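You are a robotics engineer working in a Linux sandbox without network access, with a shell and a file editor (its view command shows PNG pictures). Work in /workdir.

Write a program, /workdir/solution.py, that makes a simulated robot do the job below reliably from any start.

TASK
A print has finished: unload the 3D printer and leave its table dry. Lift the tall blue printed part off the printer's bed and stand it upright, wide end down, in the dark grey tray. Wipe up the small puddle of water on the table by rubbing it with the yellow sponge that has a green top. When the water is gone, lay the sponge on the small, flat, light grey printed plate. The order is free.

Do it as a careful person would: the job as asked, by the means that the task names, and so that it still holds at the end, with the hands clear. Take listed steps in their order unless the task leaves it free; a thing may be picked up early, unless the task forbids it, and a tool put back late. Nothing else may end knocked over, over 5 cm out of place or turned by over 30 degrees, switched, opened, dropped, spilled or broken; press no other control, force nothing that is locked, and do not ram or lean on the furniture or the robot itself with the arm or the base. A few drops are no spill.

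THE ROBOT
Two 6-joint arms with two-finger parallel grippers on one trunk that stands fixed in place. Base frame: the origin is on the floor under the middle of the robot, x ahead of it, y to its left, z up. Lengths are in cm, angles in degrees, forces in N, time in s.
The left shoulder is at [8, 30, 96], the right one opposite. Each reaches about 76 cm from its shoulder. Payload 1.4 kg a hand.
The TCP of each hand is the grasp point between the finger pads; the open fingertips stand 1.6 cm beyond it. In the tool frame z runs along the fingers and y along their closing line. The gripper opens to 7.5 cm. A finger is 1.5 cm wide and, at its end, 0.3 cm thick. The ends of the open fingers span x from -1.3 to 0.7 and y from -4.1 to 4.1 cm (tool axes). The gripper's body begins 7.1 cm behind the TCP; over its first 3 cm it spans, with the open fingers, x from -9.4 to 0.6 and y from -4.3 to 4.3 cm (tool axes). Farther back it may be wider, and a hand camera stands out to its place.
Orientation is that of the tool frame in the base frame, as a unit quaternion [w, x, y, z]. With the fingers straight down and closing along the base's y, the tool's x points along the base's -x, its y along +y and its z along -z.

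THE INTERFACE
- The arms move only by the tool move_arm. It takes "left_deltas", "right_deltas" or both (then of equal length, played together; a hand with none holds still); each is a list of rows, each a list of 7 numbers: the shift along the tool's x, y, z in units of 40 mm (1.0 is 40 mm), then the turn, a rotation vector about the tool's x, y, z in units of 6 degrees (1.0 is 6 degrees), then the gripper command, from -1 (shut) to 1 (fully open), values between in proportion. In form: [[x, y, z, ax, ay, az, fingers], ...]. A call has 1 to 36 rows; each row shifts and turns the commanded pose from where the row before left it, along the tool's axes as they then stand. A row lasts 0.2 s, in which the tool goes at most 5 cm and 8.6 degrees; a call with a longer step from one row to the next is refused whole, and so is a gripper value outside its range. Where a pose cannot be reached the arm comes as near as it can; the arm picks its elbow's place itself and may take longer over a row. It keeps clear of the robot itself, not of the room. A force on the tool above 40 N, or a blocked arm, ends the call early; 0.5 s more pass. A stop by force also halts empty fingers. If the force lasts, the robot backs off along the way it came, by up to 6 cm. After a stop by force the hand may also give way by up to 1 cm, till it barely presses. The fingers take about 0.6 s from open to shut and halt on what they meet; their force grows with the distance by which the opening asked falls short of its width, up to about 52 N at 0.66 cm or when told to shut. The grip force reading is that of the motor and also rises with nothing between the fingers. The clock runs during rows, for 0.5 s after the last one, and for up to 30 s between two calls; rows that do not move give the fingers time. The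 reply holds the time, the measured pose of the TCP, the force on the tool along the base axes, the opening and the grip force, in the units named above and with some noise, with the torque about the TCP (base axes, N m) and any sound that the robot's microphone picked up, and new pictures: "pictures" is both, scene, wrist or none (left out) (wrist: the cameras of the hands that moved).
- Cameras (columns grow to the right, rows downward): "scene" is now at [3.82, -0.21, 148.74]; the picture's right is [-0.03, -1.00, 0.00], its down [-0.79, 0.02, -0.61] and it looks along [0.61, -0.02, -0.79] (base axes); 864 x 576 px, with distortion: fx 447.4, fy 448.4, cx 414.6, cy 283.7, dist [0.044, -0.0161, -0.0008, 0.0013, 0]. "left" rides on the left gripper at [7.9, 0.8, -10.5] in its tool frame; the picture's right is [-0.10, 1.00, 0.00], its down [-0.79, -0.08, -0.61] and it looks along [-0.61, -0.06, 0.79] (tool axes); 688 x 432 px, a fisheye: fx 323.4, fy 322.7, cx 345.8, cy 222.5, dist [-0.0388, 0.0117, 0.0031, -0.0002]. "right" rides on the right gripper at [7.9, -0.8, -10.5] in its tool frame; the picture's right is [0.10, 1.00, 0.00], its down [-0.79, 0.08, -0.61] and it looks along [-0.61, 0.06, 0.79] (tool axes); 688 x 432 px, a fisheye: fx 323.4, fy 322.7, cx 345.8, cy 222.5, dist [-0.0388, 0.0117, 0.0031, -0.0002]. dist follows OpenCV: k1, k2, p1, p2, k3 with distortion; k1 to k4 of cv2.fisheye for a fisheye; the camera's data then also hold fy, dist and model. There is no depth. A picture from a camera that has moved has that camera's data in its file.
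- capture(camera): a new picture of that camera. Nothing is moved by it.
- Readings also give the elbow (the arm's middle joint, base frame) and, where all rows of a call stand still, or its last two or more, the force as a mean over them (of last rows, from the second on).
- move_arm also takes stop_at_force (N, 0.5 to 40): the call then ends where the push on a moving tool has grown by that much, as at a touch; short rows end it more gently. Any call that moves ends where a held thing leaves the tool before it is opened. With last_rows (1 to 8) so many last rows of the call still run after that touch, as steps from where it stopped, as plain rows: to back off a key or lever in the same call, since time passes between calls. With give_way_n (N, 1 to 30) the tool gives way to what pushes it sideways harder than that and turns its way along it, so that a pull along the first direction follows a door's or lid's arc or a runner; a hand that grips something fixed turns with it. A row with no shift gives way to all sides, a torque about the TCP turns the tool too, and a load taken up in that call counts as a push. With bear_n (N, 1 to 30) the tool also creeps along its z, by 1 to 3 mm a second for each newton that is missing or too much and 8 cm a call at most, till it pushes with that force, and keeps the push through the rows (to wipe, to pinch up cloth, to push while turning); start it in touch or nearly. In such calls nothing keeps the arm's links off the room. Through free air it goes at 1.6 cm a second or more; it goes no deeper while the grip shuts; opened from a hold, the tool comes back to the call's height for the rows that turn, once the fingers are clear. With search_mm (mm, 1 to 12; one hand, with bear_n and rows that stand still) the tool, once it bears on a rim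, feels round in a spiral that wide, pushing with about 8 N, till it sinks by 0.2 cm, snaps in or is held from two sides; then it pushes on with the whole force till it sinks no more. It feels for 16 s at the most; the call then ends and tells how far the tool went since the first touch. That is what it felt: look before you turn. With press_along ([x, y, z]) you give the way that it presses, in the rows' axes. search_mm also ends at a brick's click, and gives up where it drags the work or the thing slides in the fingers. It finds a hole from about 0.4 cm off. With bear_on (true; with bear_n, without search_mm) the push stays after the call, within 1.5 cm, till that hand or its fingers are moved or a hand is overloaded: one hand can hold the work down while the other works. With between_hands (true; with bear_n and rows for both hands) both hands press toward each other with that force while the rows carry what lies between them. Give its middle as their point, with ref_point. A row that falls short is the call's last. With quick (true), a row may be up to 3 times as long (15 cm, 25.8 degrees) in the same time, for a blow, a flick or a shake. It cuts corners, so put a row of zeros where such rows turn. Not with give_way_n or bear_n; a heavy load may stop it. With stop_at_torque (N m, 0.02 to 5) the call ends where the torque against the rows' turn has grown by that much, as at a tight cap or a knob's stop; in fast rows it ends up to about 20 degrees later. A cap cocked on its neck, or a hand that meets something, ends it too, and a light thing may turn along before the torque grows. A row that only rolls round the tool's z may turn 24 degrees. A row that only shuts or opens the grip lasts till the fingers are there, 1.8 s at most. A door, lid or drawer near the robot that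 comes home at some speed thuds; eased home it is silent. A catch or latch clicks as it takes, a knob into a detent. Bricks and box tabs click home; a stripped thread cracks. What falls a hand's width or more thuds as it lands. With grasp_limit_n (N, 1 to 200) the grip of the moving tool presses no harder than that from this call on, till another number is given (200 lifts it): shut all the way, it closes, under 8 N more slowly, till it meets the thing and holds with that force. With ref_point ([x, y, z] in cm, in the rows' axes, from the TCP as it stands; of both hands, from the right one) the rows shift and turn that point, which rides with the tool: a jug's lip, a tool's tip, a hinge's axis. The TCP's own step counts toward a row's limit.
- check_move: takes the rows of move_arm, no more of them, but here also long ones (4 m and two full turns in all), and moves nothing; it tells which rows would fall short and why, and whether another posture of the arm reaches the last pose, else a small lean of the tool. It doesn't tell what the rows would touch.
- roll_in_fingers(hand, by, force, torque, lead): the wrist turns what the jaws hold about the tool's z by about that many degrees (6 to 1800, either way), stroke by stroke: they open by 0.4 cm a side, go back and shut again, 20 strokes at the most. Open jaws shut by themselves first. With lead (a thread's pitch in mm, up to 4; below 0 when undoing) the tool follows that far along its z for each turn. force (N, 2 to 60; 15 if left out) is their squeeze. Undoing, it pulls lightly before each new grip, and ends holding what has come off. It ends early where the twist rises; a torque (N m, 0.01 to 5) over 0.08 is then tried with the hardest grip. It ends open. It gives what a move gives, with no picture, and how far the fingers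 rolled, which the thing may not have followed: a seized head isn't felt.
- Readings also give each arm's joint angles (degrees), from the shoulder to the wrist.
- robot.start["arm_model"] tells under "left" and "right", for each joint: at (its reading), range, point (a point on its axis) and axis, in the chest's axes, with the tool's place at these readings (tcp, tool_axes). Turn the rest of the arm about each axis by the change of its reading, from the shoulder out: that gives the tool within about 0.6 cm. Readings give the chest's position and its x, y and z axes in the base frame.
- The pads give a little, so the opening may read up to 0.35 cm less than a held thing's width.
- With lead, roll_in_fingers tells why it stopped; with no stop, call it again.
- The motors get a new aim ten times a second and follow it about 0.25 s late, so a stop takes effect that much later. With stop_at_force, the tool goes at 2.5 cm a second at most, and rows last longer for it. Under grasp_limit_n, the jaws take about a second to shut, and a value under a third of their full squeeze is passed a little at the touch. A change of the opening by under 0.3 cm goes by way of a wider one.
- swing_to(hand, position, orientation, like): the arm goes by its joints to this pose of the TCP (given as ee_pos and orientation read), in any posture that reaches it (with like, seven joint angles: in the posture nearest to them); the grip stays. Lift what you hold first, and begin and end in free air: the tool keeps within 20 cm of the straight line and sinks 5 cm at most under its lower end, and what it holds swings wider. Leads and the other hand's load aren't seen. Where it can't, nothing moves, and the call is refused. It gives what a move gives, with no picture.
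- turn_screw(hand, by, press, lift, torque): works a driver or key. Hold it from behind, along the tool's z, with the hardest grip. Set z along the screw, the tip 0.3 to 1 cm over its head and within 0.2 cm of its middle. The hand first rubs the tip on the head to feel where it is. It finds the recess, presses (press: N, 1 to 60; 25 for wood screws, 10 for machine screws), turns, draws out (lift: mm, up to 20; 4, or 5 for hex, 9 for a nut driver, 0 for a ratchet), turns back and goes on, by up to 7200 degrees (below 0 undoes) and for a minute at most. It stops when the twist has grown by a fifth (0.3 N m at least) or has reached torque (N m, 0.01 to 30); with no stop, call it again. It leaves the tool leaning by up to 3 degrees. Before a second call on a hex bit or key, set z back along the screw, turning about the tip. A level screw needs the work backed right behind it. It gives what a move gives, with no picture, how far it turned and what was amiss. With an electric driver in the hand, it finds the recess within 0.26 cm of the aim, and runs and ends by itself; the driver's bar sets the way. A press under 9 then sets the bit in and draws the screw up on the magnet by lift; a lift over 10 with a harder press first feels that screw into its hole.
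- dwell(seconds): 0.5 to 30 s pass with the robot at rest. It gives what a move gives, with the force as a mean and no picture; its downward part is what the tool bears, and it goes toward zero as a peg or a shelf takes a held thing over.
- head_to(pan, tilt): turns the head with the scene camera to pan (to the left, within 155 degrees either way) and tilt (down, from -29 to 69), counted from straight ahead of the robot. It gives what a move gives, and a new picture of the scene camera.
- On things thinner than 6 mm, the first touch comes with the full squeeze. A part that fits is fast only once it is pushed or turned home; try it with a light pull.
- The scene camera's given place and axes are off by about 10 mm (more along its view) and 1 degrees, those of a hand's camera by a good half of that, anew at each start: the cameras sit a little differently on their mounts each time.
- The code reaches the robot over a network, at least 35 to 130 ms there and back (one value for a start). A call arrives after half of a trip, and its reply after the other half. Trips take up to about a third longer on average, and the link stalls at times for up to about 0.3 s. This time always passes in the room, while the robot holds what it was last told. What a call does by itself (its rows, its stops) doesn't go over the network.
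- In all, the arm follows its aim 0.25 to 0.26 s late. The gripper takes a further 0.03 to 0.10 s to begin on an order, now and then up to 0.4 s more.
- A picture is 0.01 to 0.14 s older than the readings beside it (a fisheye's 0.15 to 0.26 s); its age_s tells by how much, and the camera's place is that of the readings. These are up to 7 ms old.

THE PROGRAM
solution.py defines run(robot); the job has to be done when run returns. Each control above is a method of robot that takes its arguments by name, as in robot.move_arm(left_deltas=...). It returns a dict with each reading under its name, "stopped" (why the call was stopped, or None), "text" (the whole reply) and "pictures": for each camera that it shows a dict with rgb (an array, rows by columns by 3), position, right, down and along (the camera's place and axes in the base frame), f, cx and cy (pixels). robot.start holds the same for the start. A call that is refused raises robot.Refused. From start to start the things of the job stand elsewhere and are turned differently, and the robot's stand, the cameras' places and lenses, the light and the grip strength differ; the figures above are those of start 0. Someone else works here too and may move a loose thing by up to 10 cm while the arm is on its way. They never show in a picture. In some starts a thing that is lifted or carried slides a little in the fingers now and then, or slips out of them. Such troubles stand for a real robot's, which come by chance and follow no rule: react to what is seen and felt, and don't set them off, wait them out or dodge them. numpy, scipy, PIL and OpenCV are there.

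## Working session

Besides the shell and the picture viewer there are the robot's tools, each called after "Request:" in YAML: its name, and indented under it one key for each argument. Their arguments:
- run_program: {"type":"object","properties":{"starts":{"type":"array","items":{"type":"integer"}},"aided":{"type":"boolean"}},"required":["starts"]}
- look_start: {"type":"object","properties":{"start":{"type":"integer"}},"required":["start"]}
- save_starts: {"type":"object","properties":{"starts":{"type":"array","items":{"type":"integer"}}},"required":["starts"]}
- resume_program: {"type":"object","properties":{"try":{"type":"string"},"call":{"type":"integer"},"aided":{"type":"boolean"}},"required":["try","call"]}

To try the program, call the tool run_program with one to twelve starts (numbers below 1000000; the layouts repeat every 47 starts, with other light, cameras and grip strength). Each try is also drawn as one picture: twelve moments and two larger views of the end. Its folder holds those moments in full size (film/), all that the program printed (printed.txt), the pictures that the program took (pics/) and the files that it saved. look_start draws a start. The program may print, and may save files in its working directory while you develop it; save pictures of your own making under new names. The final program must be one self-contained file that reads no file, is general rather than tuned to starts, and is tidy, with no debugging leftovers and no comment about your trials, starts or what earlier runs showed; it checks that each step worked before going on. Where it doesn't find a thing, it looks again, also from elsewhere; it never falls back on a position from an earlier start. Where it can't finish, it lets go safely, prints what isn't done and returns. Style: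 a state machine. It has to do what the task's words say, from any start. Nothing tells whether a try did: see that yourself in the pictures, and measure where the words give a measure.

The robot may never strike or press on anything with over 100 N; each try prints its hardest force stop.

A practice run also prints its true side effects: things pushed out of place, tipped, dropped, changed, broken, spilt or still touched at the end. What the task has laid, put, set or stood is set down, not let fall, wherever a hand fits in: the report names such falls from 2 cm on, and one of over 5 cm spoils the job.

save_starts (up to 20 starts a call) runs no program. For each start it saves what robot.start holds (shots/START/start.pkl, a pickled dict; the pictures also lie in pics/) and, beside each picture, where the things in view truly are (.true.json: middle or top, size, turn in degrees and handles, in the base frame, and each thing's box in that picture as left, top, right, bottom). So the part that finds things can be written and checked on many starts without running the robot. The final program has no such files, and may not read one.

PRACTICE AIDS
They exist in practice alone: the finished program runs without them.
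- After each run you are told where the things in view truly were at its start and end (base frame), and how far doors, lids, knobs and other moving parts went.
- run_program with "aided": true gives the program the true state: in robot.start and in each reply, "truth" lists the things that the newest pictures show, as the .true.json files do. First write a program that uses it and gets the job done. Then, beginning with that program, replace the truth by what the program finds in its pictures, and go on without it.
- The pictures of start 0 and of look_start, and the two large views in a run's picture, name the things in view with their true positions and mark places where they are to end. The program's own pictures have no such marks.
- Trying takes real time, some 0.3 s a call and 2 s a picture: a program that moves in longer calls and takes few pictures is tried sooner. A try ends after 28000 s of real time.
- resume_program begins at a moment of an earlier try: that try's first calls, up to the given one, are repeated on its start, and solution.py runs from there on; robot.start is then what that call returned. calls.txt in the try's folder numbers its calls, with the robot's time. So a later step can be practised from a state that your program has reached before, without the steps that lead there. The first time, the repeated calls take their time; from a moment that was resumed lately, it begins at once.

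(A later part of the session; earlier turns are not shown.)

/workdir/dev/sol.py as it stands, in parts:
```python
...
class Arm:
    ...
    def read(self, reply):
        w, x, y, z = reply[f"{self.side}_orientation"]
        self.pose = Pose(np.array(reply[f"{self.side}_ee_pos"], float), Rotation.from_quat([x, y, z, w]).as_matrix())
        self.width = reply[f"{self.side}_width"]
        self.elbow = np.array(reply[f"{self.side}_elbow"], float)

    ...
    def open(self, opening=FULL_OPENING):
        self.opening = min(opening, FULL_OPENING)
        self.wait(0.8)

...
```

Request:
save_starts:
  starts: [2001,2002,2003,2004,2005,2006,2007,2008,2009,2010,2011,2012,2013,2014,2015,2016,2017,2018,2019,2020]

```text
shots/2001: start.pkl, pics/000_scene.true.json, pics/000_right.true.json, pics/000_left.true.json
shots/2002: start.pkl, pics/000_scene.true.json, pics/000_right.true.json, pics/000_left.true.json
shots/2003: start.pkl, pics/000_scene.true.json, pics/000_right.true.json, pics/000_left.true.json
shots/2004: start.pkl, pics/000_scene.true.json, pics/000_right.true.json, pics/000_left.true.json
shots/2005: start.pkl, pics/000_scene.true.json, pics/000_right.true.json, pics/000_left.true.json
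shots/2006: start.pkl, pics/000_scene.true.json, pics/000_right.true.json, pics/000_left.true.json
shots/2007: start.pkl, pics/000_scene.true.json, pics/000_right.true.json, pics/000_left.true.json
shots/2008: start.pkl, pics/000_scene.true.json, pics/000_right.true.json, pics/000_left.true.json
shots/2009: start.pkl, pics/000_scene.true.json, pics/000_right.true.json, pics/000_left.true.json
shots/2010: start.pkl, pics/000_scene.true.json, pics/000_right.true.json, pics/000_left.true.json
shots/2011: start.pkl, pics/000_scene.true.json, pics/000_right.true.json, pics/000_left.true.json
shots/2012: start.pkl, pics/000_scene.true.json, pics/000_right.true.json, pics/000_left.true.json
shots/2013: start.pkl, pics/000_scene.true.json, pics/000_right.true.json, pics/000_left.true.json
shots/2014: start.pkl, pics/000_scene.true.json, pics/000_right.true.json, pics/000_left.true.json
shots/2015: start.pkl, pics/000_scene.true.json, pics/000_right.true.json, pics/000_left.true.json
shots/2016: start.pkl, pics/000_scene.true.json, pics/000_right.true.json, pics/000_left.true.json
shots/2017: start.pkl, pics/000_scene.true.json, pics/000_right.true.json, pics/000_left.true.json
shots/2018: start.pkl, pics/000_scene.true.json, pics/000_right.true.json, pics/000_left.true.json
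shots/2019: start.pkl, pics/000_scene.true.json, pics/000_right.true.json, pics/000_left.true.json
shots/2020: start.pkl, pics/000_scene.true.json, pics/000_right.true.json, pics/000_left.true.json
```

```bash
cd /workdir/dev; cat > t31.py <<'E'
import glob,re,os
for d in sorted(glob.glob('/workdir/runs/01[2-9]_*')+glob.glob('/workdir/runs/02*')):
    if not os.path.exists(d+'/trace.txt'): continue
    T=open(d+'/trace.txt').read();i=T.find('== LIFT_PART')
    if i<0: continue
    pre=[l for l in T[:i].split('\n') if l.startswith('  #')][-1];z0=float(re.search(r'at=\[(.*?)\]',pre).group(1).split()[2])
    held=re.findall(r'held at \[(.*?)\] lean (\S+)',T[:i])[-1]
    blk=T[i:T.find('==',i+5)];s=''
    for l in blk.split('\n'):
        if l.startswith('  #') and ' d=0.0' not in l:
            at=list(map(float,re.search(r'at=\[(.*?)\]',l).group(1).split()));s+=f" +{at[2]-z0:.1f}/w{re.search(r'w=(\S+)',l).group(1)}"+('SLIP' if 'left the' in l else '')
        m=re.search(r'truth \[(.*?)\]',l)
        if m: s+=f" (true+{float(m.group(1).split(',')[2])-105.8:.1f})"
    print(os.path.basename(d)[:3],os.path.basename(d)[9:],'ln',held[1],s)
E
python3 t31.py; awk '/== LAY_SPONGE/{n++} n==1' ../runs/024_start406060/trace.txt | grep "fit \|water\|head_to" | cut -c1-160
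```

```text
015 20 ln 106.0  +4.3/w3.12 (true+4.4) +5.7/w3.1 +6.9/w3.1
015 22 ln 97.3  +2.6/w3.07 (true+2.5) +7.4/w3.07 (true+7.3) +8.8/w3.07 +9.8/w3.07
015 31 ln 85.1  +2.8/w3.08 (true+2.7) +7.1/w3.08 (true+7.1) +8.8/w3.08 +9.7/w3.08
015 32 ln 85.5  +2.9/w3.04 (true+2.7) +8.3/w0.0SLIP
015 33 ln 88.6  +2.3/w3.07 (true+2.2) +7.7/w3.07 (true+7.5) +9.0/w3.07 +10.1/w3.07
015 34 ln 88.1  +2.8/w3.07 (true+2.8) +7.1/w3.07 (true+7.1) +8.6/w3.07 +9.8/w3.07
015 35 ln 85.1  +2.6/w3.06 (true+2.5) +7.7/w3.06 (true+7.5) +9.0/w3.06 +9.9/w3.06
016 20 ln 107.7  +2.4/w3.07 (true+0.4) +8.0/w0.0SLIP
016 24 ln 92.9  +3.6/w3.07 (true+4.0) +4.0/w3.07 +5.0/w3.07
016 4 ln 108.2  +2.8/w3.09 (true+2.7) +6.8/w3.09 (true+6.7) +8.4/w3.09 +9.4/w3.09
017 24 ln 93.1  +2.6/w3.07 (true+2.5) +7.2/w3.07 (true+7.1) +8.4/w3.07 +9.5/w3.07
017 36 ln 85.2  +2.9/w3.07 (true+2.8) +7.3/w3.07 (true+7.2) +8.9/w3.07 +9.9/w3.07
017 37 ln 100.0  +2.3/w3.08 (true+2.2) +7.5/w3.08 (true+7.5) +8.7/w3.08 +9.9/w3.08
017 38 ln 91.4  +2.6/w3.1 (true+2.5) +6.6/w3.06 (true+6.6) +8.3/w3.06 +9.3/w3.06
017 39 ln 96.5  +2.5/w3.08 (true+2.4) +6.8/w3.08 (true+6.7) +8.4/w3.08 +9.4/w3.08
017 4 ln 106.6  +2.3/w3.11 (true+2.3) +7.4/w3.09 (true+7.5) +8.8/w3.09 +9.9/w3.09
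018 40 ln 80.3  +2.8/w3.12 +7.3/w3.06 +8.7/w3.09 +9.6/w3.03
018 41 ln 96.0  +2.9/w3.08 +7.2/w3.08 +8.3/w3.08 +9.4/w3.08
018 42 ln 105.7  +2.5/w3.09 +7.3/w3.09 +8.6/w3.09 +9.7/w3.09
018 43 ln 97.3  +2.6/w3.11 +7.3/w3.11 +8.5/w3.11 +9.5/w3.09
018 44 ln 91.5  +2.7/w3.1 +7.3/w3.1 +9.2/w3.1 +10.1/w3.1
018 45 ln 77.2  +3.1/w3.07 +7.5/w3.07 +8.6/w3.07 +9.6/w3.07
018 46 ln 88.6  +2.8/w3.08 +7.5/w3.08 +8.9/w3.08 +9.9/w3.08
019 47 ln 88.2  +2.9/w3.11 (true+2.9) +7.6/w3.11 (true+7.5) +8.8/w3.11 +9.7/w3.11
019 48 ln 96.3  +2.3/w3.1 (true+2.2) +7.9/w3.21 (true+5.3) +8.8/w3.04 +9.9/w3.04
019 49 ln 83.8  +2.4/w3.08 (true+2.3) +7.5/w3.08 (true+7.4) +9.0/w3.08 +10.1/w3.08
019 50 ln 101.4  +2.3/w3.08 (true+2.3) +7.0/w3.08 (true+6.9) +8.7/w3.08 +9.6/w3.08
019 52 ln 87.4  +2.7/w3.1 (true+2.5) +7.5/w3.1 (true+7.5) +8.9/w3.1 +10.0/w3.1
020 47 ln 88.3  +3.1/w3.07 (true+3.1) +7.3/w3.07 (true+7.3) +8.7/w3.07 +9.7/w3.07
020 48 ln 97.0  +2.2/w3.08 (true+1.4) +7.2/w3.08 (true+6.3) +8.6/w3.08 +9.6/w3.08
020 53 ln 98.6  +2.4/w3.07 (true+2.3) +7.5/w3.07 (true+7.4) +8.7/w3.07 +9.8/w3.07
020 54 ln 88.4  +3.2/w3.02 (true+0.0) +6.9/w3.02 (true+3.8) +8.6/w3.02 +9.6/w3.02
021 55 ln 85.0  +2.6/w3.07 (true+2.4) +8.2/w3.07 (true+8.1) +9.0/w3.07 +10.1/w3.07
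021 56 ln 98.5  +2.8/w3.07 (true+2.7) +7.1/w3.07 (true+7.0) +8.3/w3.07 +9.3/w3.07
021 57 ln 94.4  +2.4/w3.08 (true+2.2) +7.6/w3.08 (true+7.5) +8.7/w3.08 +9.7/w3.08
021 59 ln 91.9  +3.2/w3.08 (true+3.1) +6.4/w3.08 (true+6.3) +7.8/w3.08 +8.8/w3.08
021 60 ln 82.7  +2.6/w3.08 (true+2.5) +7.8/w3.08 (true+7.7) +9.0/w3.08 +9.9/w3.08
024 406060 ln 84.8  +2.6/w3.08 (true+2.5) +7.5/w3.08 (true+7.5) +9.0/w3.08 +9.9/w3.08
024 489463 ln 86.1  +3.1/w3.08 (true+0.7) +7.3/w3.08 (true+4.9) +8.5/w3.08 +9.4/w3.08
    fit sponge hand: mid [ 32.64 -10.34  99.26] yaw 84 tilt [ 0.  -0.9] agr 0.86/0.73 truth [32.4, -11.0, 99.7]  
    fit plate hand: mid [42.56 -6.92 90.83] yaw 86 tilt [-0.4 -1.9] agr 0.94/0.93 truth [41.6, -7.9, 90.7] 85.0 0
  #107 t=175.6 head_to {'pan': 0, 'tilt': 47}
    fit blue part head: mid [56.68 14.5  96.9 ] yaw -0 tilt [ 0. -0.] agr 0.89/1.00 truth [56.0, 13.9, 97.3] -131.0 0
    fit sponge head: mid [43.37 -8.04 91.6 ] yaw 88 tilt [ 0. -0.] agr 0.81/1.00 truth [42.4, -8.0, 93.0]  
    fit tray head: mid [57.2  13.28 91.4 ] yaw 132 tilt [-0.  0.] agr 0.87/0.78 truth [56.6, 12.7, 91.4] 132.0 0
    fit plate head: NONE of 2 truth [41.6, -7.9, 90.7] 85.0 0
    fit plate head: mid [ 76.93 -12.46  90.7 ] yaw 90 tilt [-0. -0.] agr 0.56/1.00 truth [41.6, -7.9, 90.7] 85.0 0
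    water None ['the sponge does not lie on the plate'] headcorr [0.19 0.31 1.1 ] [-0.36  0.13  0.29]
    fit sponge hand: mid [42.79 -8.78 92.8 ] yaw 88 tilt [-4.3 -2.6] agr 0.89/1.00 truth [42.4, -8.0, 93.0]  
    fit sponge hand: mid [42.67 -7.83 93.01] yaw 88 tilt [-2.7 -2.8] agr 0.85/1.00 truth [42.4, -8.0, 93.0]  
    fit sponge hand: mid [ 42.19 -12.17  95.94] yaw 87 tilt [-1.2  1.3] agr 0.90/0.60 truth [42.0, -11.8, 95.7]  
    fit sponge hand: mid [ 42.91 -41.61 101.69] yaw -15 tilt [ 0.9 -0. ] agr 0.87/0.62 truth [43.0, -41.5, 101.1]  
  #126 t=208.2 head_to {'pan': 0, 'tilt': 47}
    fit blue part head: mid [56.42 14.54 96.9 ] yaw 0 tilt [ 0. -0.] agr 0.87/1.00 truth [56.0, 13.9, 97.3] -131.0 0
    fit tray head: mid [56.83 13.35 91.4 ] yaw 131 tilt [-0.  0.] agr 0.88/0.78 truth [56.6, 12.7, 91.4] 132.0 0
    fit plate head: mid [41.22 -7.3  90.7 ] yaw 84 tilt [0. 0.] agr 0.94/1.00 truth [41.6, -7.9, 90.7] 85.0 0
    water None  headcorr [0.04 0.45 0.5 ] [-0.48  0.25  0.67]
```

```bash
cd /workdir/dev; ls; wc -l p1_vision.py p2_robot.py p3_job.py; cat build.sh; cat ed.py
```

```text
a1.py
a2.py
a3.py
a4.py
build.sh
cam.py
chk.py
e1.py
e2.py
e3.py
e4.py
e5.py
ed.py
final_v1.py
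harness.py
inject1.py
inject2.py
inject3.py
kin.py
lg.py
lib0.py
m0.jpg
m1.jpg
m2.jpg
m3.jpg
mont.py
ov.py
p1_vision.py
p2_robot.py
p3_job.py
reach.py
sol.py
summ.py
t1.py
t10.py
t11.py
t12.py
t13.py
t14.py
t15.py
t16.py
t17.py
t18.py
t19.py
t2.py
t20.py
t21.py
t22.py
t23.py
t24.py
t25.py
t26.py
t27.py
t28.py
t29.py
t3.py
t30.py
t31.py
t4.py
t5.py
t6.py
t7.py
t8.py
t9.py
v1
z.jpg
z.py
z1.jpg
  609 p1_vision.py
  234 p2_robot.py
  553 p3_job.py
 1396 total
#!/bin/bash
cd /workdir/dev
cat p1_vision.py p2_robot.py p3_job.py > sol.py
if [ "$1" = final ]; then cp sol.py ../solution.py; else cat sol.py harness.py > ../solution.py; fi
python3 -c "import sol" && wc -l ../solution.py
V,R,J='/workdir/dev/p1_vision.py','/workdir/dev/p2_robot.py','/workdir/dev/p3_job.py'
def sub(path,old,new):
    s=open(path).read();assert s.count(old)==1,(path,old,s.count(old));open(path,'w').write(s.replace(old,new))
def between(path,a,b,new):
    s=open(path).read();i=s.index(a);j=s.index(b,i);open(path,'w').write(s[:i]+new+s[j:])
```

```bash
cd /workdir/dev; cat p1_vision.py
```

```text
"""Unload the 3D printer and wipe its table dry.

The left hand stands the blue part in the tray. The right hand wipes up the water with the sponge
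and lays the sponge on the grey plate. The head camera finds the things, the hand cameras measure
them from close by, and a state machine chooses each next step from what is seen and felt.
Lengths are in cm and angles in degrees, in the base frame unless said otherwise.
"""
from collections import Counter
from dataclasses import dataclass
from enum import Enum, auto
from itertools import product

import cv2
import numpy as np
from scipy.optimize import least_squares
from scipy.spatial.distance import cdist
from scipy.spatial.transform import Rotation

UP = np.array([0.0, 0.0, 1.0])

# The workplace
TABLE_Z = 90.0
TABLE_TINT = np.array([1.0, 0.94, 0.87])
BED_Z = TABLE_Z + 8.9
WORK_AREA = (24.0, 88.0, -68.0, 58.0)       # x from, x to, y from, y to
FREE_TABLE_END = 79.0                       # x beyond which machines stand
CELL = 0.25                                 # grid of the views from above
TRAY_FLOOR = 0.4
STEM_RADIUS = 1.55
PART_MIDDLE = 5.3                           # height of the middle of the part's outline

# The robot; points are in tool axes
UPPER_ARM, FOREARM, WRIST_LINK = 26.4, 25.2, 7.4
LEAST_SPARE = 0.7                           # reach to spare, below which stretching gains nothing
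NEARLY_STRAIGHT = 2.0                       # and below which the arm sways
WRIST = np.array([-4.4, 0.0, -16.6])
FINGERTIP = np.array([0.7, 3.9, 1.6])       # of the open hand
HAND_CAMERA = np.array([[7.9, 0.0, -11.0], [8.1, 0.0, -12.5]])
HAND_CAMERA_RADIUS = 1.9                    # of the balls round those points that cover the camera
FULL_OPENING = 7.5
ROW_TIME, ROW_SHIFT, ROW_TURN, ROWS_PER_CALL = 0.2, 4.0, 6.0, 36
HEAD_ANGLES = ((0, 47), (-22, 52), (22, 42), (0, 62))

# The job; speeds are in cm/s, forces in N and areas in cm2
FAST, STEADY, SLOW, GENTLE = 16.0, 9.0, 4.0, 1.5
HOVER, SINK_STEP = 6.0, 0.6                 # a load is set down from this height, in such steps
TRAVEL_Z = TABLE_Z + 13.0
PART_GRIP_HEIGHT, PART_FETCH_HEIGHT = 11.2, 7.8
PART_GRIP_LEAN = (72, 104)
GRIP_DEPTH = (-0.7, 1.15)                   # how far beyond the TCP the stem's axis may lie
PART_LIFT, DRAW_OUT = 4.0, 14.0             # the part's way out of the printer
CREEP = 0.8                                 # how far the soft arm gives way outward as its load touches down
SPONGE_GRIP_HEIGHT = 2.2
SPONGE_HOLD_WIDTH = 2.8                     # a narrower grip has the sponge only by its edge or on its side
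PART_GRIP_FORCE, PINCH_FORCE, SPONGE_GRIP_FORCE = 200, 15, 12
PUDDLE_AREA, DROP_AREA = 9.0, 0.8           # least wet areas, before and after wiping
WIPE_RADIUS = 11.0                          # how far from the puddle drops are looked for
ATTEMPTS, SETBACKS = 6, 20                  # tries at one step, and failed steps in all


class StepFailed(Exception):
    """A step did not have the result that it should have."""


# ---------------------------------------------------------------- geometry

def unit(v):
    return v / np.linalg.norm(v, axis=-1, keepdims=True)


def turn(rotvec):
    return Rotation.from_rotvec(np.asarray(rotvec, float), degrees=True).as_matrix()


def rotvec(matrix):
    return Rotation.from_matrix(matrix).as_rotvec(degrees=True)


def arccos(cosine):
    return float(np.degrees(np.arccos(np.clip(cosine, -1, 1))))


def bearing(v):
    return float(np.degrees(np.arctan2(v[1], v[0])))


def towards(heading):
    return turn(UP * heading)[:, 0]


def wrap(angle, period=360.0):
    return (angle + period / 2) % period - period / 2


def flat_distance(a, b):
    return float(np.hypot(a[0] - b[0], a[1] - b[1]))


def at_height(point, z):
    return np.array([point[0], point[1], z])


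def swing(a, b):
    """The least rotation that takes the direction a to b."""
    return Rotation.align_vectors([b], [a])[0].as_matrix()


def tool_axes(heading, lean):
    """Fingers down at lean 0 and level at lean 90, closing level, the camera on the lower side."""
    return turn(UP * heading) @ turn([0, -lean, 0]) @ np.diag([-1.0, 1.0, -1.0])


@dataclass(frozen=True, eq=False)
class Pose:
    """A tool's pose, or a thing's with its origin in the middle of its underside."""
    at: np.ndarray
    axes: np.ndarray

    @staticmethod
    def upright(at, yaw=0.0):
        return Pose(np.asarray(at, float), turn(UP * yaw))

    @property
    def yaw(self):
        return bearing(self.axes[:, 0])

    @property
    def tilt(self):
        return arccos(self.axes[2, 2])

    def place(self, points):
        return np.asarray(points) @ self.axes.T + self.at

    def local(self, points):
        return (np.asarray(points) - self.at) @ self.axes

    def shifted(self, by):
        return Pose(self.at + by, self.axes)

    def inverse(self):
        return Pose(-self.at @ self.axes, self.axes.T)

    def __matmul__(self, other):
        return Pose(self.place(other.at), self.axes @ other.axes)

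    @staticmethod
    def step(values):
        """From a shift and a rotation vector."""
        return Pose(np.asarray(values[:3], float), turn(values[3:]))


NO_STEP = Pose.step(np.zeros(6))


# ---------------------------------------------------------------- the things' shapes and colours

def ring(length, width, corner, z):
    """Points round a rectangle with round corners; a circle when the corners take up all of it."""
    angle = np.radians(np.arange(5, 360, 10))
    c, s = np.cos(angle), np.sin(angle)
    return np.column_stack([np.sign(c) * (length / 2 - corner) + corner * c,
                            np.sign(s) * (width / 2 - corner) + corner * s, np.full(len(c), z)])


def slab(length, width, height, corner):
    return np.vstack([ring(length, width, corner, z) for z in (0, height)])


def lathe(*profile):
    return np.vstack([ring(2 * r, 2 * r, r, z) for r, z in profile])


def ramp(value, low, high):
    return np.clip((value - low) / (high - low), 0, 1).astype(np.float32)


def part_colour(view):
    r, g, b = cv2.split(view.balanced)
    blue = ramp((np.minimum(b, 1.35 * g) - r - 2) / (b + r + 8), 0.07, 0.21) * ramp((b + 4) / (g + 4), 0.85, 1.0)
    return cv2.morphologyEx(blue, cv2.MORPH_CLOSE, np.ones((7, 3) if view.fisheye else (1, 1)))


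def green_colour(view):
    r, g, b = cv2.split(view.tone)
    return ramp(g - np.maximum(r, b), 0.03, 0.11 if view.fisheye else 0.2)


def sponge_colour(view):
    r, g, b = cv2.split(view.tone)
    return np.maximum(ramp(np.minimum(r, g) - b, 0.15, 0.55) * ramp(g - r, -0.4, -0.25), green_colour(view))


def tray_colour(view):
    return ramp(view.blueness, 0.0, 0.1) * ramp(-view.lightness, 0.3, 0.6) * ramp(view.lightness, -2.4, -1.9)


def plate_colour(view):
    return ramp(view.blueness, 0.02, 0.08 if view.fisheye else 0.09) * ramp(view.lightness, -0.55, -0.2)


@dataclass(frozen=True, eq=False)
class Shape:
    name: str
    size: tuple     # length, width, height
    pieces: tuple   # the corners of the convex pieces that have its colour
    colour: object  # view -> how well each pixel matches, 0 to 1

    @property
    def middle(self):
        return self.size[2] / 2 * UP

    def edges(self, spacing=0.7):
        """Points along the upper edges of the box round it."""
        length, width, height = self.size
        corners = np.array([[-1, -1], [1, -1], [1, 1], [-1, 1], [-1, -1]]) * [length / 2, width / 2]
        sides = [np.linspace(a, b, int(np.linalg.norm(b - a) / spacing) + 2) for a, b in zip(corners, corners[1:])]
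        return np.insert(np.vstack(sides), 2, height, axis=1)


PART = Shape("blue part", (6.3, 6.3, 13.8),
             (lathe((3.15, 0), (3.15, 1.2), (STEM_RADIUS, 5.5)), lathe((STEM_RADIUS, 5.0), (STEM_RADIUS, 13.8))),
             part_colour)
FOOT = Shape("foot of the blue part", (6.3, 6.3, 1.2), PART.pieces[:1], part_colour)
SPONGE = Shape("sponge", (9.0, 6.0, 3.2), (slab(9.0, 6.0, 3.2, 0.8),), sponge_colour)
TRAY = Shape("tray", (20.0, 13.0, 2.8), (slab(20.0, 13.0, 2.8, 1.2),), tray_colour)
PLATE = Shape("plate", (11.0, 7.5, 1.4), (ring(11.0, 7.5, 0.2, 1.4),), plate_colour)
ON_EDGE = Pose.step([0.0, SPONGE.size[2] / 2, SPONGE.size[1] / 2, 90.0, 0.0, 0.0])
TURNED_OVER = Pose.step([0.0, 0.0, SPONGE.size[2], 180.0, 0.0, 0.0])
BED_EDGE = slab(2.0, 12.0, 4.0, 0.1) + [-5.0, 0.0, -2.7]    # with its clip, as it lies from the part on the bed


# ---------------------------------------------------------------- pictures

class View:
    """A picture with its camera model, and its colours as logarithms of their ratio to the table's."""

    def __init__(self, picture, correction=NO_STEP):
        self.rgb = cv2.GaussianBlur(np.asarray(picture["rgb"], np.float32), (0, 0), 0.7)
        axes = Rotation.from_matrix(np.column_stack([picture[k] for k in ("right", "down", "along")]))
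        self.given = Pose(np.asarray(picture["position"], float), axes.as_matrix())
        self.pose = self.given @ correction
        self.focal = np.array([picture["f"], picture.get("fy", picture["f"])])
        self.centre = np.array([picture["cx"], picture["cy"]])
        self.dist = np.asarray(picture.get("dist", np.zeros(5)), float)
        self.fisheye = picture.get("model") == "fisheye"
        rows, columns = np.indices(self.rgb.shape[:2])
        radius = np.hypot(columns - self.centre[0], rows - self.centre[1]) / self.focal[0]
        self.clear = ((radius < 1.0) | (not self.fisheye)).astype(np.uint8)
        self.balance()

    def balance(self, covered=None):
        """Takes the table's colour from what is in sight of it, leaving out a place that a thing covers."""
        points = grid((36, 66, -45, 45), TABLE_Z, 1.0)
        bare = self.sample(self.clear, points) > 0
        if covered is not None:
            bare &= np.linalg.norm(points - covered, axis=-1) > 10
        table = self.sample(self.rgb, points)[bare]
        sees_table = len(table) > 100
        white = light_colour(table if sees_table else self.rgb[self.clear > 0])
        self.balanced = self.rgb * np.float32(TABLE_TINT * white[0] / white if sees_table else 1)
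        self.tone = np.log((self.rgb + 4) / (white + 4)).astype(np.float32)
        self.lightness = self.tone.mean(axis=2)
        self.blueness = self.tone[..., 2] - self.tone[..., 0]

    def bend(self, angle):
        return np.polyval(np.r_[self.dist[3::-1], 1.0], angle ** 2)

    def project(self, points):
        local = self.pose.local(points)
        xy, z = local[..., :2], local[..., 2:]
        if self.fisheye:
            r = np.linalg.norm(xy, axis=-1, keepdims=True) + 1e-9
            angle = np.minimum(np.arctan2(r, z), 1.5)
            return xy / r * angle * self.bend(angle) * self.focal + self.centre
        k1, k2, p1, p2, k3 = self.dist
        xy = xy / np.maximum(z, 1e-3)
        r2 = np.minimum((xy ** 2).sum(axis=-1, keepdims=True), 2.5)
        skew = 2 * xy.prod(axis=-1, keepdims=True) * [p1, p2] + (r2 + 2 * xy ** 2) * [p2, p1]
        return (xy * np.polyval([k3, k2, k1, 1], r2) + skew) * self.focal + self.centre

    def ray(self, pixel):
        xy = (np.asarray(pixel, float) - self.centre) / self.focal
        if self.fisheye:
            angle = r = np.linalg.norm(xy) + 1e-9
            for _ in range(8):
                angle = r / self.bend(angle)
            return self.pose.axes @ np.r_[xy / r * np.sin(angle), np.cos(angle)]
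        xy = cv2.undistortPoints(xy.reshape(1, 1, 2), np.eye(3), self.dist).ravel()
        return self.pose.axes @ unit(np.r_[xy, 1.0])

    def on_level(self, pixel, z):
        ray = self.ray(pixel)
        return self.pose.at + ray * (z - self.pose.at[2]) / min(ray[2], -1e-3)

    def sample(self, image, points):
        return pick(image, self.project(points))

    def outline(self, pieces, pose, spacing=0.4):
        """For each piece: points along its outline as seen from here, and the way on from each."""
        outlines = []
        for piece in pieces:
            rays = pose.place(piece) - self.pose.at
            facing = rays @ swing(UP, unit(unit(rays).mean(axis=0)))
            hull = cv2.convexHull((1000 * facing[:, :2] / facing[:, 2:]).astype(np.float32), returnPoints=False)
            corners = piece[np.r_[hull.ravel(), hull[0]]]
            way = np.r_[0, np.cumsum(np.linalg.norm(np.diff(corners, axis=0), axis=1))]
            steps = np.arange(0, way[-1] - 0.05, spacing)
            outlines.append([np.column_stack([np.interp(steps + ahead, way, c) for c in corners.T])
                             for ahead in (0, 0.05)])
        return outlines

    def silhouette(self, pieces, pose):
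        mask = np.zeros_like(self.clear)
        for points, _ in self.outline(pieces, pose, 0.2):
            cv2.fillPoly(mask, [np.round(self.project(pose.place(points))).astype(np.int32)], 1)
        return mask

    def hide(self, mask, margin):
        self.clear[grow(mask, margin) > 0] = 0

    def hide_balls(self, balls):
        for middle, radius in balls:
            depth = self.pose.local(middle)[2]
            pixel = self.project(middle)
            if depth > 2 * radius and np.abs(pixel).max() < 3000:
                size = self.focal[0] * radius * np.linalg.norm(middle - self.pose.at) / depth ** 2
                cv2.circle(self.clear, tuple(int(v) for v in pixel), int(size), 0, -1)


def light_colour(colours):
    light = colours.sum(axis=1)
    return np.median(colours[light >= 0.7 * np.percentile(light, 80)], axis=0) + 1e-3


def pick(image, pixels):
    pixels = np.clip(pixels, -1e4, 1e4).astype(np.float32)
    return cv2.remap(image, pixels[..., 0], pixels[..., 1], cv2.INTER_LINEAR)


def grow(mask, pixels):
    return cv2.dilate(mask, cv2.getStructuringElement(cv2.MORPH_ELLIPSE, (2 * pixels + 1,) * 2))


def opened(mask, size):
    return cv2.morphologyEx(mask.astype(np.uint8), cv2.MORPH_OPEN, np.ones((size, size)))


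def closed(mask, size):
    return cv2.morphologyEx(mask.astype(np.uint8), cv2.MORPH_CLOSE, np.ones((size, size)))


def within(area, point):
    return area[0] < point[0] < area[1] and area[2] < point[1] < area[3]


def grid(area, z, cell=CELL):
    x, y = np.meshgrid(np.arange(area[0], area[1], cell), np.arange(area[2], area[3], cell), indexing="ij")
    return np.stack([x, y, np.full_like(x, z)], axis=-1)


def patches(mask, least):
    """The connected patches of a mask that have at least so many cells, the largest first."""
    _, labels, stats, _ = cv2.connectedComponentsWithStats(mask.astype(np.uint8))
    areas = stats[1:, cv2.CC_STAT_AREA]
    return [labels == k + 1 for k in np.argsort(-areas)[:12] if areas[k] >= least]


# ---------------------------------------------------------------- finding things

def edge_offsets(view, colour, pixels, outward, search):
    """How far outward of each pixel the colour ends, and whether it clearly does so there."""
    steps = np.arange(-search - 5, search + 6)
    lines = pixels[:, None] + outward[:, None] * steps[:, None]
    drop = cv2.filter2D(pick(colour, lines), -1, np.array([[1, 2, 2, 0, -2, -2, -1]], np.float32) / 5)
    drop *= cv2.erode(pick(view.clear, lines), np.ones((1, 7), np.uint8))
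    each = np.arange(len(pixels))
    rough = 5 + np.argmax((drop * np.exp(-0.5 * (steps / (1.5 * search)) ** 2))[:, 5:-5], axis=1)
    slope = np.linalg.norm(np.gradient(pick(view.rgb, lines), axis=1), axis=2)
    near = np.abs(np.arange(len(steps)) - rough[:, None]) <= 3
    sharp = np.argmax(slope * near, axis=1)
    before, peak, after = (slope[each, sharp + k] for k in (-1, 0, 1))
    between = np.clip(0.5 * (after - before) / np.maximum(2 * peak - before - after, 1e-6), -0.5, 0.5)
    return steps[sharp] + between, drop[each, rough] > 0.3


def fit_outline(view, shape, colour, guess, slack, reach, frame=None):
    """Moves a shape from a guessed pose till its outline lies on the edges of its colour.

    slack: how far the guess may be off along and about the axes of the frame, which are the base's
    through the shape's middle unless given; reach: how far in pixels.
    """
    slack = np.maximum(slack, 1e-3)
    frame = frame or Pose.upright(guess.place(shape.middle))
    held = frame.inverse() @ guess

    def posed(x):
        return frame @ Pose.step(x * slack) @ held

    def misfit(x):
        gaps = ((view.project(posed(x).place(points)) - targets) * outward).sum(axis=1)
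        soft = max(1.0, search / 4)
        return np.r_[0.8 * np.sign(gaps) * soft * np.sqrt(np.log1p((gaps / soft) ** 2)), x]

    x = np.zeros(6)
    for search in (reach, reach, reach * 2 // 3, reach // 3 + 1, 3, 3):
        pose = posed(x)
        points, onward = (np.vstack(v) for v in zip(*view.outline(shape.pieces, pose)))
        pixels = view.project(pose.place(points))
        outward = unit(view.project(pose.place(onward)) - pixels + 1e-9)[:, ::-1] * [1, -1]
        offsets, use = edge_offsets(view, colour, pixels, outward, search)
        use &= pick(view.silhouette(shape.pieces, pose), (pixels + 3 * outward)[None])[0] == 0
        if use.sum() < 12:
            return None
        points, outward, targets = points[use], outward[use], (pixels + outward * offsets[:, None])[use]
        x = least_squares(misfit, x, method="lm", max_nfev=80).x
    return posed(x)


def agreement(view, shape, colour, pose):
    """How much more of the colour lies in the shape than round it, and the share of it in sight."""
    inside = view.silhouette(shape.pieces, pose)
    margin = max(3, int(0.15 * np.sqrt(inside.sum())))
    around = (grow(inside, margin) > inside) & (view.clear > 0)
    seen = (inside > 0) & (view.clear > 0)
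    if min(seen.sum(), around.sum()) < 20:
        return 0.0, 0.0
    return float(colour[seen].mean() - colour[around].mean()), float(seen.sum() / inside.sum())


def best_fit(view, shape, colour, guesses, slack, reach, frame=None, least=0.55):
    """The pose that agrees best with the picture, from any of the guesses; None if none agrees."""
    best, best_score = None, least
    for guess in guesses:
        pose = fit_outline(view, shape, colour, guess, np.asarray(slack, float), reach, frame)
        if pose is not None:
            score, share = agreement(view, shape, colour, pose)
            if score > best_score and share > 0.3:
                best, best_score = pose, score
    return best


def snapped(view, shape, colour, pose, radius):
    """The pose shifted on its level, by about that radius at most, to where it covers most of the colour."""
    middle = pose.place(shape.middle)
    inside = view.silhouette(shape.pieces, pose)
    left, top, width, height = cv2.boundingRect(inside)
    if not width:
        return pose
    cover = cv2.filter2D((2 * colour - 1) * view.clear, -1, inside[top:top + height, left:left + width],
                         anchor=(0, 0), borderType=cv2.BORDER_CONSTANT)
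    shifts = np.stack(np.indices(cover.shape)[::-1], axis=-1) - [left, top]
    near = np.linalg.norm(shifts, axis=-1) < radius * view.focal[0] / np.linalg.norm(middle - view.pose.at)
    return pose.shifted(view.on_level(view.project(middle) + shifts[near][cover[near].argmax()], middle[2]) - middle)


def find_flat(view, shape, expected=None, stance=NO_STEP):
    """The pose of the tray, the plate or the sponge in the head camera's picture."""
    length, width, height = shape.size
    colour = shape.colour(view)
    points = grid(WORK_AREA, TABLE_Z + (height if shape is PLATE else stance.place(shape.middle)[2]))
    mask = view.sample(colour * view.clear, points) > 0.5
    mask = opened(closed(mask, 3) | (closed(mask, 41) > view.sample(view.clear, points)), 7)
    green = view.sample(green_colour(view), points)
    guesses, joined = [expected] if expected else [], []
    for patch in patches(mask, 0.4 * length * width / CELL ** 2):
        share = patch.sum() * CELL ** 2 / (length * width)
        if share > 2.6 or (shape is SPONGE and green[patch].mean() < 0.03):
            continue
        middle, _, yaw = cv2.minAreaRect(points[patch][:, :2].astype(np.float32))
        poses = [Pose.upright([*middle, TABLE_Z], yaw + extra) @ stance for extra in range(0, 180, 15)]
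        guesses += poses[::6 if stance is NO_STEP else 3]
        if share > 1.2:     # it may touch something of its own colour
            joined += poses
    slack = (3, 3, 0, 0, 0, 20)
    return (best_fit(view, shape, colour, guesses, slack, 7) or
            best_fit(view, shape, colour, [snapped(view, shape, colour, p, length / 2) for p in joined], slack, 7))


def find_sponge(view):
    """The pose of the sponge in the head camera's picture, lying flat or standing on a long edge."""
    colour, green = SPONGE.colour(view), green_colour(view)

    def green_top(pose):
        return view.sample(green, pose.place(SPONGE.edges() * [0.8, 0.7, 1])[None]).mean()

    flat = find_flat(view, SPONGE)
    if flat and green_top(flat) > 0.8:
        return flat
    poses = filter(None, (flat, find_flat(view, SPONGE, stance=ON_EDGE)))
    pose = max(poses, key=lambda p: agreement(view, SPONGE, colour, p)[0], default=None)
    return max((pose, pose @ TURNED_OVER), key=green_top) if pose and pose.tilt > 45 else pose


def levelled(seen, hand):
    """A measured pose turned upright about the hand, whose readings are off by some degrees."""
    righting = rotvec(swing(seen.axes[:, 2], UP))
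    righting *= min(1.0, 7.0 / (np.linalg.norm(righting) + 1e-6))
    return Pose.upright(hand.at + turn(righting) @ (seen.at - hand.at), seen.yaw)


def measure_flat(view, shape, expected, hand):
    """The pose of the plate or the sponge in a hand camera's picture."""
    colour = shape.colour(view)
    guesses = [expected] + [snapped(view, shape, colour, expected, radius) for radius in (3, 10)]
    seen = best_fit(view, shape, colour, guesses, (3, 3, 1.2, 4, 4, 12), 24, least=0.78)
    return levelled(seen, hand) if seen and seen.tilt < 20 else None


def find_foot(view, expected):
    """The pose of the part's foot in the head camera's picture, while the hand hides the stem."""
    colour = FOOT.colour(view)
    guess = snapped(view, FOOT, colour, expected, 5)
    view.hide_balls([(guess.place([0, 0, 7]), 4.0)])
    return best_fit(view, FOOT, colour, [guess], (3, 3, 0, 0, 0, 0), 6, least=0.63)


def on_bed(part):
    return part.at[2] > BED_Z - 4.5


def find_part(view):
    """The pose of the blue part in the head camera's picture; beyond the free table it stands on the bed."""
    colour = PART.colour(view)
    guesses = []
    for patch in patches(closed((colour > 0.5) * view.clear, 3), 200):
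        middle = np.argwhere(patch)[:, ::-1].mean(axis=0)
        base = BED_Z if view.on_level(middle, TABLE_Z + PART_MIDDLE)[0] > FREE_TABLE_END else TABLE_Z
        guesses.append(Pose.upright(at_height(view.on_level(middle, base + PART_MIDDLE), base)))
    guesses = [guess for guess in guesses if within(WORK_AREA, guess.at)]
    return best_fit(view, PART, colour, guesses, (3, 3, 0, 0, 0, 0), 6)


def measure_part(view, expected):
    """The pose of the standing part in a hand camera's picture, which shows it upside down."""
    if on_bed(expected):
        view.hide(view.silhouette([BED_EDGE], expected), 3)
    colour = PART.colour(view)
    top = expected.place([0, 0, PART.size[2]])
    distance = np.linalg.norm(top - view.pose.at)
    guesses = [expected]
    for patch in patches(opened(colour > 0.5, 7), 1500)[:2]:
        rows, columns = np.nonzero(patch)
        end = [columns[rows > rows.max() - 15].mean(), rows.max() - 0.5 * view.focal[0] * STEM_RADIUS / distance]
        guesses.append(expected.shifted(view.pose.at + distance * view.ray(end) - top))
    return best_fit(view, PART, colour, guesses, (3, 3, 3, 5, 5, 0), 24)


def measure_held(view, shape, hand, held):
    """The pose of the thing in the hand, in its camera's picture. The part may have swung between the pads."""
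    colour = shape.colour(view)
    if shape is SPONGE:
        return best_fit(view, shape, colour, [hand @ held], (1.0, 0.3, 1.0, 0, 0, 0), 24, hand)
    for swings, least in (((0,), 0.82), (range(-20, 71, 10), 0.72)):
        guesses = [hand @ Pose.step([0, 0, 0, 0, -angle, 0]) @ held for angle in swings]
        pose = best_fit(view, shape, colour, guesses, (1.5, 0.2, 0.4, 2, 4, 2), 24, hand, least)
        if pose:
            return pose
    return None


def camera_correction(view, tool, lightness):
    """How far a hand camera sits from its given place, as the open fingertips show."""
    dark = opened(lightness < -0.6, 2)
    tips = tool.place([FINGERTIP, FINGERTIP * [1, -1, 1]])
    found = []
    for column, row in view.project(tips).astype(int):
        top, left = row - 60, column - 50
        fingers = [p for p in patches(dark[top:row + 70, left:column + 50], 200) if p[-1].any()]
        if not fingers or fingers[0][0].any():
            return None
        rows, columns = np.nonzero(fingers[0])
        found.append([left + columns[rows <= rows.min() + 2].mean() - 0.5, top + rows.min() - 1.0])
    fit = least_squares(lambda shift: (view.project(tips - view.pose.axes @ shift) - found).ravel(), np.zeros(3))
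    return Pose(fit.x, np.eye(3)) if np.abs(fit.fun).max() < 3 and np.linalg.norm(fit.x) < 2.5 else None


class TableMap:
    """The table from above, as the head camera sees it: where it is free, and where it looks wet."""

    def __init__(self, view, things):
        self.points = grid(WORK_AREA, TABLE_Z)
        self.seen = view.sample(view.clear, self.points) > 0
        light, blue = view.sample(view.lightness, self.points), view.sample(view.blueness, self.points)
        plain = self.seen & (np.abs(light) < 0.45) & (np.abs(blue) < 0.12)

        def excess(values):
            values = cv2.GaussianBlur(values, (0, 0), 1.3)
            coded = np.where(plain, np.clip(128 + 250 * values, 0, 255), 128).astype(np.uint8)
            return values - (cv2.medianBlur(coded, 49) - 128.0) / 250

        light, blue = excess(light), excess(blue)
        taken = opened(~plain | (light < -0.22) | (blue < -0.04) | (blue > 0.09), 2)
        for shape, pose in things.items():
            taken |= view.sample(view.silhouette(shape.pieces, pose), self.points)
        free = (patches(grow(taken, 5) == 0, 1) or [np.zeros_like(plain)])[0]
        self.room = cv2.distanceTransform(grow(free.astype(np.uint8), 5), cv2.DIST_L2, 5) * CELL
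        self.wetness = np.minimum(-light / 0.08, blue / 0.035) * free

    def at(self, image, points):
        cells = (np.asarray(points)[..., :2] - self.points[0, 0, :2]) / CELL
        return pick(image.astype(np.float32), cells.reshape(1, -1, 2)[..., ::-1])[0]

    def water(self, least, near=None):
        """The points of the largest wet patch of at least that area, if there is one."""
        wet = self.wetness > 0.45
        if near is not None:
            wet &= np.linalg.norm(self.points - near, axis=-1) < WIPE_RADIUS
        found = patches(opened(closed(wet, 5), 3), least / CELL ** 2)
        return self.points[found[0]] if found else None
```

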